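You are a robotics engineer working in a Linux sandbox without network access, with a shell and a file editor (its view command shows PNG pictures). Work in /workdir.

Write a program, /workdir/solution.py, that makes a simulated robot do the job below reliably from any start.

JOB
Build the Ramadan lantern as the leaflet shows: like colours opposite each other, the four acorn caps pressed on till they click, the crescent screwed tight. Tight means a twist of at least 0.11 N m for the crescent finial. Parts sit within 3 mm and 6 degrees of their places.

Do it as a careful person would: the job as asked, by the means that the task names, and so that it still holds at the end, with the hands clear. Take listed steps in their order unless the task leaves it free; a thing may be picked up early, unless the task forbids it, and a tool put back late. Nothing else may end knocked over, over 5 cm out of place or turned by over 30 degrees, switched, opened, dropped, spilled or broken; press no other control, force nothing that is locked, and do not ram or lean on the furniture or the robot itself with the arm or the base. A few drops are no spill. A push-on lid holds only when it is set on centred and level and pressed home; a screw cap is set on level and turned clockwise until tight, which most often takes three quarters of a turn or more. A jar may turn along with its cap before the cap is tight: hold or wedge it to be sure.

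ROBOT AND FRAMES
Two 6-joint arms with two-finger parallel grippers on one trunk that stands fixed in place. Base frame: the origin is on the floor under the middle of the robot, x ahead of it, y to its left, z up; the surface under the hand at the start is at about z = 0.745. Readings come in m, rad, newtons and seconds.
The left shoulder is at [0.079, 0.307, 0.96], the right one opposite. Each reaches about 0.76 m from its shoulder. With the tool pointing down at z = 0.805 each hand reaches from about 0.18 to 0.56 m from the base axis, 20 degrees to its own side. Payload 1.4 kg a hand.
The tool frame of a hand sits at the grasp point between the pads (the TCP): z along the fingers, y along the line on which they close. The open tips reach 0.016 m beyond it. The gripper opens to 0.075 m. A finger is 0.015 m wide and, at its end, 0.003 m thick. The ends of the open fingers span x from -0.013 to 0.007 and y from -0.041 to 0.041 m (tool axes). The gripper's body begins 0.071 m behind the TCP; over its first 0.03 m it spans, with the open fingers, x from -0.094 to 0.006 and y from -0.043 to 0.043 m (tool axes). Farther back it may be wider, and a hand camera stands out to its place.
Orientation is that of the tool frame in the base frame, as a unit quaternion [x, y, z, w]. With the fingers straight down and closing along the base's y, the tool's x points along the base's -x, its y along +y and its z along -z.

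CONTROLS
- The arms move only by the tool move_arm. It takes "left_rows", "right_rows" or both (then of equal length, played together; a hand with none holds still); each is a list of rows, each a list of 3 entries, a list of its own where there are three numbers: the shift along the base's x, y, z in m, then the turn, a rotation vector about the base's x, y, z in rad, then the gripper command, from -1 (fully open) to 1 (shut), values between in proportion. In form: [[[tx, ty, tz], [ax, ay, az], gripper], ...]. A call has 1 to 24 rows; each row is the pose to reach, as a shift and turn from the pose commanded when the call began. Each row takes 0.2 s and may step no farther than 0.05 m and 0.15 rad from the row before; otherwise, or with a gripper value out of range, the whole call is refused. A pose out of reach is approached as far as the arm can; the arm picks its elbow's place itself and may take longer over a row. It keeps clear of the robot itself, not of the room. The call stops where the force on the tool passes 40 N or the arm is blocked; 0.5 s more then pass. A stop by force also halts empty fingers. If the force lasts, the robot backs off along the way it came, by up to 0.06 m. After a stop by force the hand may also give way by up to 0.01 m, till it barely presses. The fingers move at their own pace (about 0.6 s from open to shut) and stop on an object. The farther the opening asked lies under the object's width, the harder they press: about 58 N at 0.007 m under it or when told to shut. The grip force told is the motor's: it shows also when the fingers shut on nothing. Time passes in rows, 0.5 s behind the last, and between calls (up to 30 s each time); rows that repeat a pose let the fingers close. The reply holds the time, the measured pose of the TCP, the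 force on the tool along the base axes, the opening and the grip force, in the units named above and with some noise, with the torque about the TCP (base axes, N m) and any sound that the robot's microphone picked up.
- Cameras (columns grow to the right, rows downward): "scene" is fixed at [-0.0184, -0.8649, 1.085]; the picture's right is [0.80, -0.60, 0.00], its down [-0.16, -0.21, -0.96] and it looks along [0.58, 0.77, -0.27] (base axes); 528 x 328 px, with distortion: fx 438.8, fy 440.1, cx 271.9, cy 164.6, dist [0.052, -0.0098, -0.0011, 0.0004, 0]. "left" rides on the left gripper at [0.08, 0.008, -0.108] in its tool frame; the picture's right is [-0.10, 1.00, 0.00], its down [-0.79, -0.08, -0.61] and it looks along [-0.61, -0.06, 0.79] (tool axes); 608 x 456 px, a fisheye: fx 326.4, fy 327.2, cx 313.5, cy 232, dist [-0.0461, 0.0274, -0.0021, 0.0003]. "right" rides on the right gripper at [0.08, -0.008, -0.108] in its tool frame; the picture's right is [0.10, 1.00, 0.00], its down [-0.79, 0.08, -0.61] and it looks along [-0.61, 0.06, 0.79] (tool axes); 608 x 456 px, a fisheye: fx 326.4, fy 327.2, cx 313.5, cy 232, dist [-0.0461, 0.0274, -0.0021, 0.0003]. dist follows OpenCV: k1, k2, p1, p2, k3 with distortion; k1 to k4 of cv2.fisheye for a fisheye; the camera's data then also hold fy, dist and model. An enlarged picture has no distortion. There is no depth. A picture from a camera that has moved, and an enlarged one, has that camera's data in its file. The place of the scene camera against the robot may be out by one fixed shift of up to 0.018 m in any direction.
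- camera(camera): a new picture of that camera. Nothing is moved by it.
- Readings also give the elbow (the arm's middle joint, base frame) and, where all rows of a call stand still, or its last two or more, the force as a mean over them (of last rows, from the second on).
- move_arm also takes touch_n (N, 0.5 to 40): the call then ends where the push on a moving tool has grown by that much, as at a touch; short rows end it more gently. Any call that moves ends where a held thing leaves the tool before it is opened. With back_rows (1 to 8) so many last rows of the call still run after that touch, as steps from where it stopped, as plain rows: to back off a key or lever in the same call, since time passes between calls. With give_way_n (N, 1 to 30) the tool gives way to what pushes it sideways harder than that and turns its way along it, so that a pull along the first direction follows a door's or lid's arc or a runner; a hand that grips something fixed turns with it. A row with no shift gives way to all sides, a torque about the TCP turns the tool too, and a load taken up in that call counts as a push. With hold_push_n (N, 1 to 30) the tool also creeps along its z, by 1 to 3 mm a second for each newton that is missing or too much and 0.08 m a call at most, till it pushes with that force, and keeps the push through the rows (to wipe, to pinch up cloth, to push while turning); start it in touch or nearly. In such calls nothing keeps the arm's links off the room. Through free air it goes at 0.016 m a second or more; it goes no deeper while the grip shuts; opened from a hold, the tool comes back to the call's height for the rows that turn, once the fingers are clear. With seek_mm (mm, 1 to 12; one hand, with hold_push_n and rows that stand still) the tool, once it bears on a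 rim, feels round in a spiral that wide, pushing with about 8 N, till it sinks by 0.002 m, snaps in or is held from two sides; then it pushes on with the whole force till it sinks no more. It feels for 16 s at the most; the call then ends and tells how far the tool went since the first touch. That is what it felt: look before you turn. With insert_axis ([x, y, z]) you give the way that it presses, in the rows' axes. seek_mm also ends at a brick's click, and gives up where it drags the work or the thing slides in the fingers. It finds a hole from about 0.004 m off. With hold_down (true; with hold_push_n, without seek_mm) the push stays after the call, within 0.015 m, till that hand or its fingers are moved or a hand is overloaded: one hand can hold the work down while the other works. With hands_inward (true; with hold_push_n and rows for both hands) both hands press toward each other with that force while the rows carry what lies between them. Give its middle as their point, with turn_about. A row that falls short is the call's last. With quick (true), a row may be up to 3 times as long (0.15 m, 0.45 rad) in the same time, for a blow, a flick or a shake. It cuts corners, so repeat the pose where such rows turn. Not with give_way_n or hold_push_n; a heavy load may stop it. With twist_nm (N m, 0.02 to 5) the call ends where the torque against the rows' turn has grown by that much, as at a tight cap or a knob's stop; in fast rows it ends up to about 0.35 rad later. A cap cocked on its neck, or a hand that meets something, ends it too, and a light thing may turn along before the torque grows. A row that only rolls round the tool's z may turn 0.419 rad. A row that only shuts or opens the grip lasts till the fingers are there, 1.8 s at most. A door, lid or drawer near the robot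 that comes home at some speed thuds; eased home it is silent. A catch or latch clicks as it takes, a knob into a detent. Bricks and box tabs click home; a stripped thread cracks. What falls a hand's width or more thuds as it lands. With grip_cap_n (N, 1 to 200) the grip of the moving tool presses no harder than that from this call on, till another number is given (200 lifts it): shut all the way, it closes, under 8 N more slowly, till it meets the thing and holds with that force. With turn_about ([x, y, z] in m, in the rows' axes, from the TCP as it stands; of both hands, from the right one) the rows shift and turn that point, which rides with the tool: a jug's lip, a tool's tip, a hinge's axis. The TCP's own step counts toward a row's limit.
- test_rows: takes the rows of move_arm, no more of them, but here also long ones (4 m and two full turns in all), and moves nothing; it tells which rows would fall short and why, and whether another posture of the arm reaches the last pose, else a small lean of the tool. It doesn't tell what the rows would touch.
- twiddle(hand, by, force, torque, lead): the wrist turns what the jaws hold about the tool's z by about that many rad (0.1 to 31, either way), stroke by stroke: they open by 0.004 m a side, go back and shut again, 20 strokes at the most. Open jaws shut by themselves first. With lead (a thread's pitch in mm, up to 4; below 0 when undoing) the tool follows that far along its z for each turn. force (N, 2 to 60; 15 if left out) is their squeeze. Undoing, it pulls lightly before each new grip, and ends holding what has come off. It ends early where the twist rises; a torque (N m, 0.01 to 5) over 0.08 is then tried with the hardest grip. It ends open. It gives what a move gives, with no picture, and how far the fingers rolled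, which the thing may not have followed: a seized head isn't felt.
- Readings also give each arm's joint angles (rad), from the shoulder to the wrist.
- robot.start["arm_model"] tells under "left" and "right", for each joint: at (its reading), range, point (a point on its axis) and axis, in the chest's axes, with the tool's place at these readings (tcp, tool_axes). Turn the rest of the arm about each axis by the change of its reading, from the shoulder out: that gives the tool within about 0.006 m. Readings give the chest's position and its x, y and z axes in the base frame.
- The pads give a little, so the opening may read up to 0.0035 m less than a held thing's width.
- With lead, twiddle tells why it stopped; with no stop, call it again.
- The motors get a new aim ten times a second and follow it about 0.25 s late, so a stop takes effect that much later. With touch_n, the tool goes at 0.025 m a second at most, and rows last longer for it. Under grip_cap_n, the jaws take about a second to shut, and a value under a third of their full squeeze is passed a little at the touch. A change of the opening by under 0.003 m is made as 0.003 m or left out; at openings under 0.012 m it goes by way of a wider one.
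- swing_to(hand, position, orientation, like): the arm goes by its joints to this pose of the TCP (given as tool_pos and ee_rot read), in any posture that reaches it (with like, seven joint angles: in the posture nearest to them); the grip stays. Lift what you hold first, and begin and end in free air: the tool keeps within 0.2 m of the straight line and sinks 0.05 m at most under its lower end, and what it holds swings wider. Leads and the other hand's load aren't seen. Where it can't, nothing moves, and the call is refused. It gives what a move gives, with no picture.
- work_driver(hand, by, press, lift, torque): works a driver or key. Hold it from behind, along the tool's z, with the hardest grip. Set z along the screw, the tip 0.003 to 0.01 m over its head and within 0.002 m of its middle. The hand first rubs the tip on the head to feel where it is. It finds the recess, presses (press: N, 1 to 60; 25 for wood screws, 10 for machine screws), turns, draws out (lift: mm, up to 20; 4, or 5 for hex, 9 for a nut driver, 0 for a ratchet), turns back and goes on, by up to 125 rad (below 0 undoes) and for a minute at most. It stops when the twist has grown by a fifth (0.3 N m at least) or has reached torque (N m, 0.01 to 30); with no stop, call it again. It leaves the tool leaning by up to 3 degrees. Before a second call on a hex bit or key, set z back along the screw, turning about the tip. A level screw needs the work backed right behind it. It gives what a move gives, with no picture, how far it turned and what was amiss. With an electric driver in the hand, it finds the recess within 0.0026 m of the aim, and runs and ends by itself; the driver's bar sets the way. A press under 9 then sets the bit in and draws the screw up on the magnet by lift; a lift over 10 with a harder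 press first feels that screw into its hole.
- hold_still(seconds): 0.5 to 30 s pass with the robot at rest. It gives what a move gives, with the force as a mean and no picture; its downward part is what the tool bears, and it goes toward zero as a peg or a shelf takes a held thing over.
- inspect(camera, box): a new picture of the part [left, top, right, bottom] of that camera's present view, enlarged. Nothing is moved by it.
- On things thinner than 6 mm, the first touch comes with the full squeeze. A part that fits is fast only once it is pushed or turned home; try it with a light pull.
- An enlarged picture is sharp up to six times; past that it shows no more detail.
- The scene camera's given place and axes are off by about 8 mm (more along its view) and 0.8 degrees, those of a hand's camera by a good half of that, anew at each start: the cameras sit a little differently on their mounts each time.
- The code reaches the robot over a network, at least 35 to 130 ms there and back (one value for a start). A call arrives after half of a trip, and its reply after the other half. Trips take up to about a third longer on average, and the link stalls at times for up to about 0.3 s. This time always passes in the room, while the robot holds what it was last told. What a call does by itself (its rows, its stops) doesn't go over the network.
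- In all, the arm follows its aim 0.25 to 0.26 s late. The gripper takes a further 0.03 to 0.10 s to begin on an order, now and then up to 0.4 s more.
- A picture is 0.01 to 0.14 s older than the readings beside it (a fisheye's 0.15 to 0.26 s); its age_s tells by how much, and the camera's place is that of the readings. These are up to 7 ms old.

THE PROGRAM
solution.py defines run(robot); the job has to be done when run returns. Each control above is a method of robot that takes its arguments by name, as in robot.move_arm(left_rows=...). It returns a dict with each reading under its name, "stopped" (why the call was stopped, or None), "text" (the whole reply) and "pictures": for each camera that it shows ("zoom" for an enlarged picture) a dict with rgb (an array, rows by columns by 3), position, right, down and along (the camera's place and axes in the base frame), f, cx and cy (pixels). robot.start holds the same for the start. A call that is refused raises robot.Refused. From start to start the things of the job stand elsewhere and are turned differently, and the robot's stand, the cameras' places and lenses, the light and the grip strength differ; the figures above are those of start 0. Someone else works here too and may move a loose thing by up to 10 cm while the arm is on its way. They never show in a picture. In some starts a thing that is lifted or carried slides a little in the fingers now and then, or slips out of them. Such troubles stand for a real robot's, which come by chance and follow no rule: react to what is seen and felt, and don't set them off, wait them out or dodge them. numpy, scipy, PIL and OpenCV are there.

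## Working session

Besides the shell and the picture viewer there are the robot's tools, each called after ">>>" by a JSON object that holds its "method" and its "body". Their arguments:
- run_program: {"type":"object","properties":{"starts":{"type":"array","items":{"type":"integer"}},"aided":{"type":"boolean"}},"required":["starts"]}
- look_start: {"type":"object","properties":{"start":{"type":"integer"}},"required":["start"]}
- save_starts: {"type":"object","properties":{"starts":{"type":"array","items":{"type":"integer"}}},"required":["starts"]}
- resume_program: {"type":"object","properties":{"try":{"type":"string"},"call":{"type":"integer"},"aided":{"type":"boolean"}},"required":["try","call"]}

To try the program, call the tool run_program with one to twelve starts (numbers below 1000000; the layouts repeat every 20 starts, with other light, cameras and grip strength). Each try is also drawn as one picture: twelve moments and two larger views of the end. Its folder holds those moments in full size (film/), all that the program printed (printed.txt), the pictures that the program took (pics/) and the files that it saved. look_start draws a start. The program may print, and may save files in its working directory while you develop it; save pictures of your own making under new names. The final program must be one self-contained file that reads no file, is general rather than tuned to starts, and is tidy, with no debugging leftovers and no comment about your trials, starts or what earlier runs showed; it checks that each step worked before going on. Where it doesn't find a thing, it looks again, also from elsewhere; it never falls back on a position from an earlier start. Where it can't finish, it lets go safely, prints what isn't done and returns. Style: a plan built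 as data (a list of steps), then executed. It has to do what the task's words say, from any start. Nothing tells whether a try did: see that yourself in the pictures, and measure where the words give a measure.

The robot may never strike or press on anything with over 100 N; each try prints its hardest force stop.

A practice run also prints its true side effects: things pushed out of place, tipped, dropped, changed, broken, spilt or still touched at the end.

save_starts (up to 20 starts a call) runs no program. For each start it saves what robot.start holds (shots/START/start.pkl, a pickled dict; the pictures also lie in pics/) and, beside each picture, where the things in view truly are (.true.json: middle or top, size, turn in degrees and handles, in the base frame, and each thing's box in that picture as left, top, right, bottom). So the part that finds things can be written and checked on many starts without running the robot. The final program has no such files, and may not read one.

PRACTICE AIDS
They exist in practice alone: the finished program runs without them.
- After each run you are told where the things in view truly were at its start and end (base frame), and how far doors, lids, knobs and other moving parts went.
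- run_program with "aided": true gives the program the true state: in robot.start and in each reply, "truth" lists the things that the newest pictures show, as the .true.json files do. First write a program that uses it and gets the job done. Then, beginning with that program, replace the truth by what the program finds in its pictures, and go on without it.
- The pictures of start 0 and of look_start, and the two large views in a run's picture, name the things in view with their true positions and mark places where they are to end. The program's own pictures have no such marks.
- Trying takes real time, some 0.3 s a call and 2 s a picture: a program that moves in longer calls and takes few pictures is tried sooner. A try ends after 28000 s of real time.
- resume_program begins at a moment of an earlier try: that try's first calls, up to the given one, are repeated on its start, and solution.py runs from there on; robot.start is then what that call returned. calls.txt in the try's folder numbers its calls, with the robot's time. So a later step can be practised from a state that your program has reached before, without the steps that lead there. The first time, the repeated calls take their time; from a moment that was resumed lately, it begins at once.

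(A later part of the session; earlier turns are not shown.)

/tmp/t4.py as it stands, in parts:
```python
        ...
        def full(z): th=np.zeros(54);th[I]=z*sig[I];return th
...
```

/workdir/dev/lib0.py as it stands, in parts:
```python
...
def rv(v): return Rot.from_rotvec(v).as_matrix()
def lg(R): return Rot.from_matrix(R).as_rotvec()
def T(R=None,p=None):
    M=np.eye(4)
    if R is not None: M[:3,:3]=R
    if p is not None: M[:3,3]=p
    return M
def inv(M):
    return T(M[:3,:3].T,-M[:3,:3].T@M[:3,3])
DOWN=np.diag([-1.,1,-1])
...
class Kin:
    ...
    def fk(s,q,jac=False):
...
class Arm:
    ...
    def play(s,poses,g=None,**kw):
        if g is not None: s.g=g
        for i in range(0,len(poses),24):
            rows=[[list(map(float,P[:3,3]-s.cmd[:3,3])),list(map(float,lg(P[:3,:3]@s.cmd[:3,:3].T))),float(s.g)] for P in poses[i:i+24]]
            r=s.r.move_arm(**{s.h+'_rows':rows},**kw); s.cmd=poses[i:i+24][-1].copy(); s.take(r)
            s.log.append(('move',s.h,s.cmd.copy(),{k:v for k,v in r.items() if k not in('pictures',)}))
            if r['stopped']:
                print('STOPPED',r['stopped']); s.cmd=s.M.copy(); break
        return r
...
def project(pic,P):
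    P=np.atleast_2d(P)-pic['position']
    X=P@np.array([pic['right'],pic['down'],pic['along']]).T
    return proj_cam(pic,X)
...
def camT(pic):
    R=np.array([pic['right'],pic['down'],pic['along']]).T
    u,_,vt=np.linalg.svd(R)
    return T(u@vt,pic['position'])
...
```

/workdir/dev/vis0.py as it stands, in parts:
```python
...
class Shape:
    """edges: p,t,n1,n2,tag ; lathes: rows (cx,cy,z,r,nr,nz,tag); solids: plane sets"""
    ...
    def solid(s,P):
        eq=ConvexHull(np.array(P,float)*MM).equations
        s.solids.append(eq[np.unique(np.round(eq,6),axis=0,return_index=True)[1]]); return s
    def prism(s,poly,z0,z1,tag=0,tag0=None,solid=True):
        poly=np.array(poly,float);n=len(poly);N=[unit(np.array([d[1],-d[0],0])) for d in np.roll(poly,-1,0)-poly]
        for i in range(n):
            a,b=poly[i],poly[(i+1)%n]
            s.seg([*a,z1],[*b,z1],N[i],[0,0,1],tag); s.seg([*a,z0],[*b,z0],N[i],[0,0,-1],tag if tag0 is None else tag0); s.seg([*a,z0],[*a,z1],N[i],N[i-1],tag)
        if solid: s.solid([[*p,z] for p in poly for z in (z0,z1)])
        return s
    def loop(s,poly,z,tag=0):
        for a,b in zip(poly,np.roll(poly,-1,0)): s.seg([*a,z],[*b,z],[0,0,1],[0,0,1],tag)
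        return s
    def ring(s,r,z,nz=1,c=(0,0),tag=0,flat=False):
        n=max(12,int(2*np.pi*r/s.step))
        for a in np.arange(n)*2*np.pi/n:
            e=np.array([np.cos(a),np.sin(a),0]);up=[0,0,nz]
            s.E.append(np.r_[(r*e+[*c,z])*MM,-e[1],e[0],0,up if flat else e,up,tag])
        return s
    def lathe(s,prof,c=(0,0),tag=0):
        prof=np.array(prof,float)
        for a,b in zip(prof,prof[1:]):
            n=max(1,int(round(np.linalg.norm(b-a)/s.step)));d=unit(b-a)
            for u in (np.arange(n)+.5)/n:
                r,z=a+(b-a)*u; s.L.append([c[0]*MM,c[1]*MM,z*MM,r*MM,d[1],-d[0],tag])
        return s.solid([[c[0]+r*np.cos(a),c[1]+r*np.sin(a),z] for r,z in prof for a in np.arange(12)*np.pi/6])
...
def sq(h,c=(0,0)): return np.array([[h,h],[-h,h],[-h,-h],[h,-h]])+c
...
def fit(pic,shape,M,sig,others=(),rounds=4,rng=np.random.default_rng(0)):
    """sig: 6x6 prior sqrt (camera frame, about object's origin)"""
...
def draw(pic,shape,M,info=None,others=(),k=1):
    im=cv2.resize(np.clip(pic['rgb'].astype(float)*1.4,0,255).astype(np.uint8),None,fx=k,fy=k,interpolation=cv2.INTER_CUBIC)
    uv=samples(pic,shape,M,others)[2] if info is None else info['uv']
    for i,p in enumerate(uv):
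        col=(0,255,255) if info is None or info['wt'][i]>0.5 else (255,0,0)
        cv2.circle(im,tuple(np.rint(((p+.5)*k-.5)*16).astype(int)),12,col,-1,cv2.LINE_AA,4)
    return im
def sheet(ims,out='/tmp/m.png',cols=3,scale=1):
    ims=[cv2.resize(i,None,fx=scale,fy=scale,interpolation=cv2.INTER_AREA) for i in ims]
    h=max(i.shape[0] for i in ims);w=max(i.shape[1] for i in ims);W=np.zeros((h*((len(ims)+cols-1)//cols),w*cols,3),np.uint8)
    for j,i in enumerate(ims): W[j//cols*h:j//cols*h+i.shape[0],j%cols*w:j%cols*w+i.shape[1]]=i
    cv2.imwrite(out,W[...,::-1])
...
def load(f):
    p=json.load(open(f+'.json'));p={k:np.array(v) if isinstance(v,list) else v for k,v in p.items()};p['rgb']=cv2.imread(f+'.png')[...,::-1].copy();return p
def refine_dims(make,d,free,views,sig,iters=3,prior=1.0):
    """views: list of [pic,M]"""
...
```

```bash
cd /workdir
cat > /tmp/t8.py <<'E'
import sys; sys.path.insert(0,'/workdir/dev')
from vis0 import *
def crop(f,x,y,h,k=None):
    im=cv2.imread(f)[...,::-1][max(0,y-h):y+h,max(0,x-h):x+h];im=(255*(im/255.)**0.7).astype(np.uint8)
    return cv2.resize(im,None,fx=400/2/h,fy=400/2/h,interpolation=cv2.INTER_CUBIC)
def make_dome(d):
    s=Shape(2);s.prism(sq(d['hp']),0,d['zp']);s.prism(sq(d['hf']),d['zp'],d['zf'])
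    s.lathe([[d[f'r{i}'],z] for i,z in enumerate([d['zf'],15,21,27,33,39,45,50,54,57])]);s.lathe([[d['r9'],57],[d['rn'],d['zn']]]);s.ring(d['rn'],d['zn'])
    s.lathe([[d['rs'],d['zn']],[d['rs'],72],[1.8,73]]);s.ring(1.8,73);return s
def make_top(d):
    s=Shape(2.5);s.prism(sq(54),0,d['t']);s.prism(sq(d['hc']),d['t'],16,solid=False);s.loop(sq(d['hi']),16)
    for k in range(4):
        R=rv([0,0,k*np.pi/2])[:2,:2];s.solid([[*(R@[x,y]),z] for x in(d['hi'],d['hc']) for y in(-d['hc'],d['hc']) for z in(0,16)])
    for c in sq(40): s.ring(d['rh'],d['t'],c=c,flat=True)
    return s
def make_holder(d):
    s=Shape(2);s.lathe([[20,0],[20,18]]);s.ring(20,18);s.ring(20,0,-1);s.ring(d['ri'],18,flat=True);return s
def make_candle(d):
    s=Shape(2);s.lathe([[15,0],[15,d['h']-1],[14,d['h']]]);s.ring(14.6,d['h']-.3);s.ring(15,0,-1);s.lathe([[2,d['h']],[d['rf'],d['zf']],[0.4,62]]);return s
def make_cap(d):
    s=Shape(1);s.lathe([[d['r0'],0],[d['r1'],1],[d['r2'],5],[d['r3'],9],[d['r4'],13],[d['r5'],16],[0.6,19]]);s.ring(d['r0'],0,-1);s.ring(d['rh'],0,-1,flat=True);return s
P3=lambda n:load(f'runs/003_start0/pics/00{n}_zoom');P7=lambda n:load(f'runs/007_start0/pics/0{n:02d}_zoom')
up=lambda x,y,yaw:T(rv([0,0,np.radians(yaw)]),[x,y,0.75])
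ly=lambda x,y,z,yaw:T(rv([0,0,np.radians(yaw)])@rv([0,np.pi/2,0]),[x,y,z])@T(None,[0,0,-0.0095])
ims=[]
def go(make,d,free,vs,rot=0.02):
    views=[]
    for p,W in vs:
        M=inv(camT(p))@W;far=M[2,3]>0.4
        M,i=fit(p,make(d),M,np.diag([.012,.012,.006 if far else .006,rot,rot,rot]));views.append([p,M])
    d=refine_dims(make,d,free,views,lambda v:np.diag([.0005,.0005,.0005 if v[1][2,3]>.4 else .002,.01,.01,.01]),iters=4)
    for p,M,i in views:
        lo,hi=i['uv'].min(0),i['uv'].max(0);c=((lo+hi)/2).astype(int);h=int((hi-lo).max()/2+12);k=int(np.ceil(230/h))
        im=draw(p,make(d),M,i,k=k)[max(0,c[1]-h)*k:(c[1]+h)*k,max(0,c[0]-h)*k:(c[0]+h)*k];ims.append(cv2.resize(im,None,fx=200/h/k,fy=200/h/k,interpolation=cv2.INTER_AREA))
import io,contextlib
def run(*a,**k):
    b=io.StringIO()
    with contextlib.redirect_stdout(b): go(*a,**k)
    print(b.getvalue().splitlines()[-1])
if __name__=='__main__':
    d=dict(hp=25,zp=7,hf=29,zf=10,r0=20,r1=23.5,r2=25.5,r3=26,r4=24.5,r5=22,r6=17.5,r7=13,r8=9,r9=7.5,rn=7,zn=65,rs=2.4)
    run(make_dome,d,[k for k in d if k!='hf'],[(P3(7),up(.541,-.486,-128)),(P7(18),up(.541,-.486,-128))])
    run(make_top,dict(t=2,hc=29,hi=26,rh=3.2),['t','hc','hi','rh'],[(P3(6),up(.487,-.303,-90)),(load('runs/005_start0/pics/062_right'),up(.487,-.303,-90))])
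    run(make_holder,dict(ri=16),['ri'],[(P3(6),up(.436,-.394,0)),(P7(23),up(.436,-.394,0))])
    run(make_candle,dict(h=46,rf=4,zf=52),['h','rf','zf'],[(P3(6),up(.374,-.35,0))])
    d=dict(r0=6.5,r1=7,r2=7.5,r3=7.5,r4=6.8,r5=4.8,rh=3.3)
    for y in (33+90,):
        run(make_cap,d,list(d),[(P7(29),ly(.313,-.367,.7575,y)),(P3(6),ly(.313,-.367,.7575,y))],rot=0.1)
    sheet(ims,cols=3)
E
export OMP_NUM_THREADS=1 OPENBLAS_NUM_THREADS=1; python3 /tmp/t8.py
```

```text
{'hp': 24.71, 'zp': 8.79, 'hf': 29, 'zf': 9.99, 'r0': 18.97, 'r1': 23.62, 'r2': 25.38, 'r3': 26.02, 'r4': 24.32, 'r5': 21.74, 'r6': 18.35, 'r7': 13.61, 'r8': 9.45, 'r9': 8.87, 'rn': 7.26, 'zn': 65.21, 'rs': 2.61}
{'t': 2.81, 'hc': 27.77, 'hi': 26.04, 'rh': 2.79}
{'ri': 16.36}
{'h': 46.54, 'rf': 4.91, 'zf': 52.82}
{'r0': 6.68, 'r1': 7.23, 'r2': 7.22, 'r3': 7.33, 'r4': 6.67, 'r5': 4.7, 'rh': 3.58}
```

View /tmp/m.png

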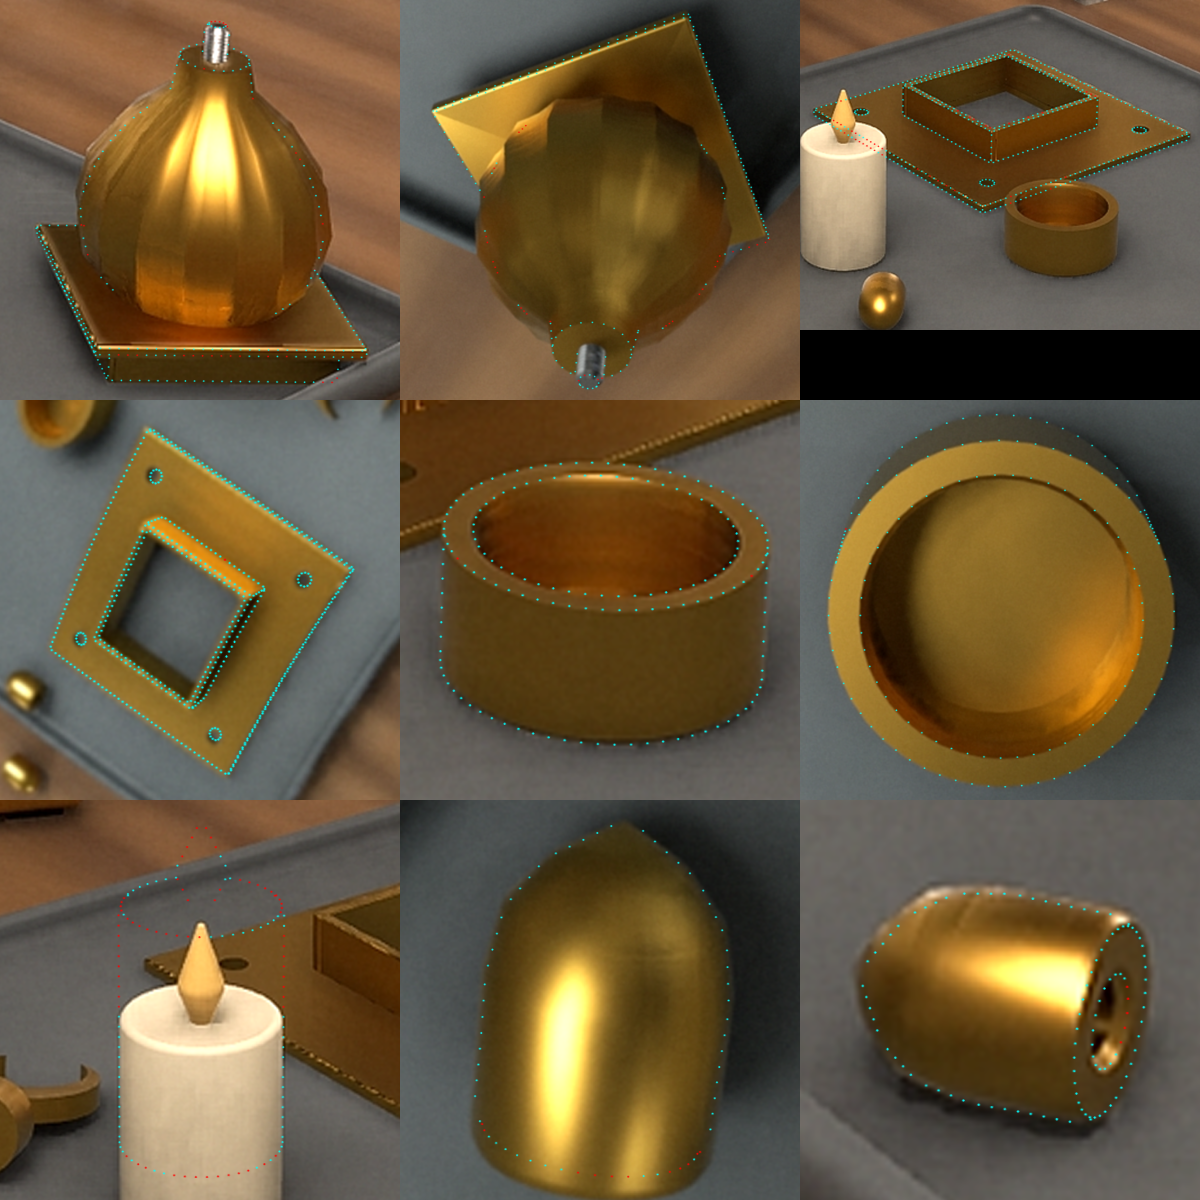

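```bash
cd /workdir
cat > /tmp/t9.py <<'E'
import sys; sys.path.insert(0,'/workdir/dev')
from vis0 import *
ims=[]
for s in (2,11,19,17):
    st=pickle.load(open(f'shots/{s}/start.pkl','rb'));p=st['pictures']['scene']
    Y,X=np.meshgrid(np.arange(0.75,-0.65,-0.002),np.arange(1.0,0.05,-0.002))
    uv=project(p,np.c_[X.ravel(),Y.ravel(),np.full(X.size,0.748)]).reshape(*X.shape,2).astype(np.float32)
    im=cv2.remap((255*(p['rgb']/255.)**0.7).astype(np.uint8),uv[...,0],uv[...,1],cv2.INTER_CUBIC)
    for k in range(25,700,50):
        cv2.putText(im,f'{Y[0,k]:.1f}',(k-10,12),0,0.35,(255,255,0))
        for j in range(0,475,50): cv2.drawMarker(im,(k,j),(255,0,0),0,5);cv2.putText(im,f'{X[j,0]:.1f}',(0,j),0,0.35,(255,255,0))
    ims.append(im)
sheet(ims,cols=2)
# check closed-form kinematics
for s in (0,5,13):
  st=pickle.load(open(f'shots/{s}/start.pkl','rb'))
  for h,sg in (('right',1),('left',-1)):
    k=Kin(st,h);M,_,A,P,_=k.fk(np.array([0,0,np.pi/2,np.pi/2,np.pi/2,0]),True);print(h,np.round(P.ravel()*1e3,1),np.round(M[:3,3]*1e3,1),np.round(lg(M[:3,:3]@DOWN),4),st['chest position'])
E
python3 /tmp/t9.py
```

```text
right [  60.  -300.   919.1   80.  -299.9  960.    80.  -300.  1224.   325.  -300.  1284.   364.5 -299.9 1210.   325.  -300.  1174.7] [ 281.  -299.9 1043.7] [0.     0.0001 0.0001] [-0.0003, -0.0, 0.9602]
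left [  60.   300.   919.1   80.   299.9  960.    80.   300.  1224.   325.   300.  1284.   364.5  300.  1210.   325.   300.  1174.8] [ 281.   300.  1043.7] [ 0.0001 -0.      0.    ] [-0.0003, -0.0, 0.9602]
right [  60.  -300.   919.1   80.  -300.   960.    80.  -300.  1224.   325.  -300.  1284.   364.5 -300.  1210.   325.1 -300.  1174.7] [ 281.  -300.  1043.7] [0.     0.0001 0.    ] [-0.0, 0.0, 0.9599]
left [  60.   300.   919.1   80.   300.   960.    80.1  300.  1224.   325.   300.  1284.   364.5  300.  1210.   325.   300.  1174.7] [ 281.   300.  1043.7] [0.0001 0.     0.0001] [-0.0, 0.0, 0.9599]
right [  60.  -300.   919.1   80.  -300.   960.    80.  -300.  1224.   325.  -300.  1284.1  364.5 -300.  1210.   325.  -300.  1174.8] [ 280.9 -299.9 1043.7] [0.     0.0001 0.0001] [0.0002, 0.0001, 0.9601]
left [  60.   300.   919.1   80.   300.   960.    80.   299.9 1224.   325.   300.  1284.   364.5  300.  1210.   325.   300.  1174.7] [ 281.   300.  1043.7] [ 0.0001 -0.0001 -0.0001] [0.0002, 0.0001, 0.9601]
```

View /tmp/m.png

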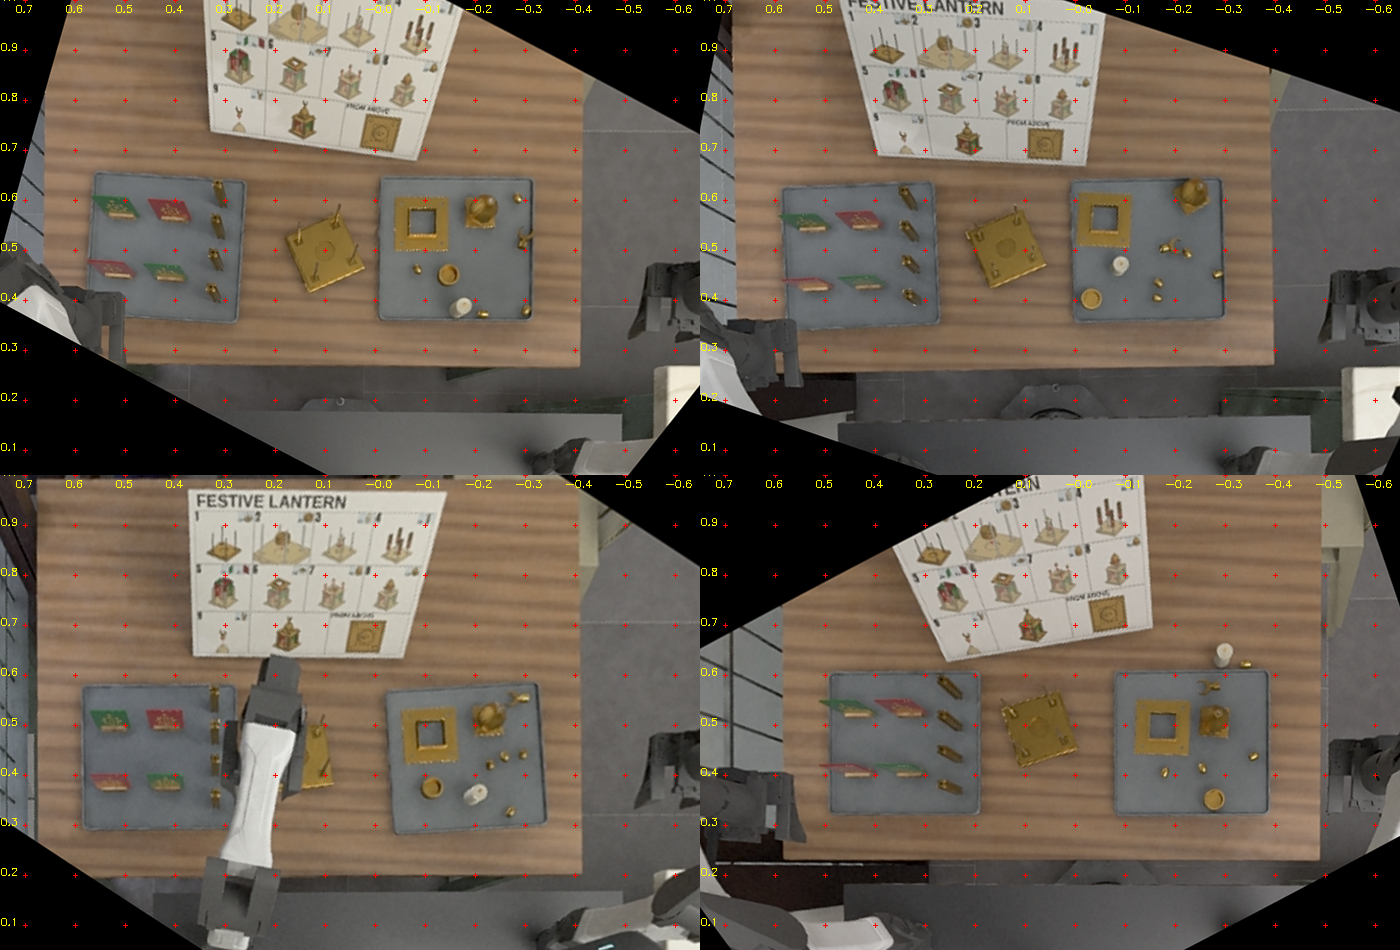

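```bash
cd /workdir; ls; ls dev runs; wc -l dev/*.py
```

```text
dev
pics
runs
shots
solution.py
start0
dev:
__pycache__
lib0.py
mont.py
vis0.py

runs:
002_start1
003_start0
004_start0
005_start0
006_start0
006_start8
007_start0
008_start8
009_start8
010_start0
011_start0
012_start3
  111 dev/lib0.py
   13 dev/mont.py
  165 dev/vis0.py
  289 total
```

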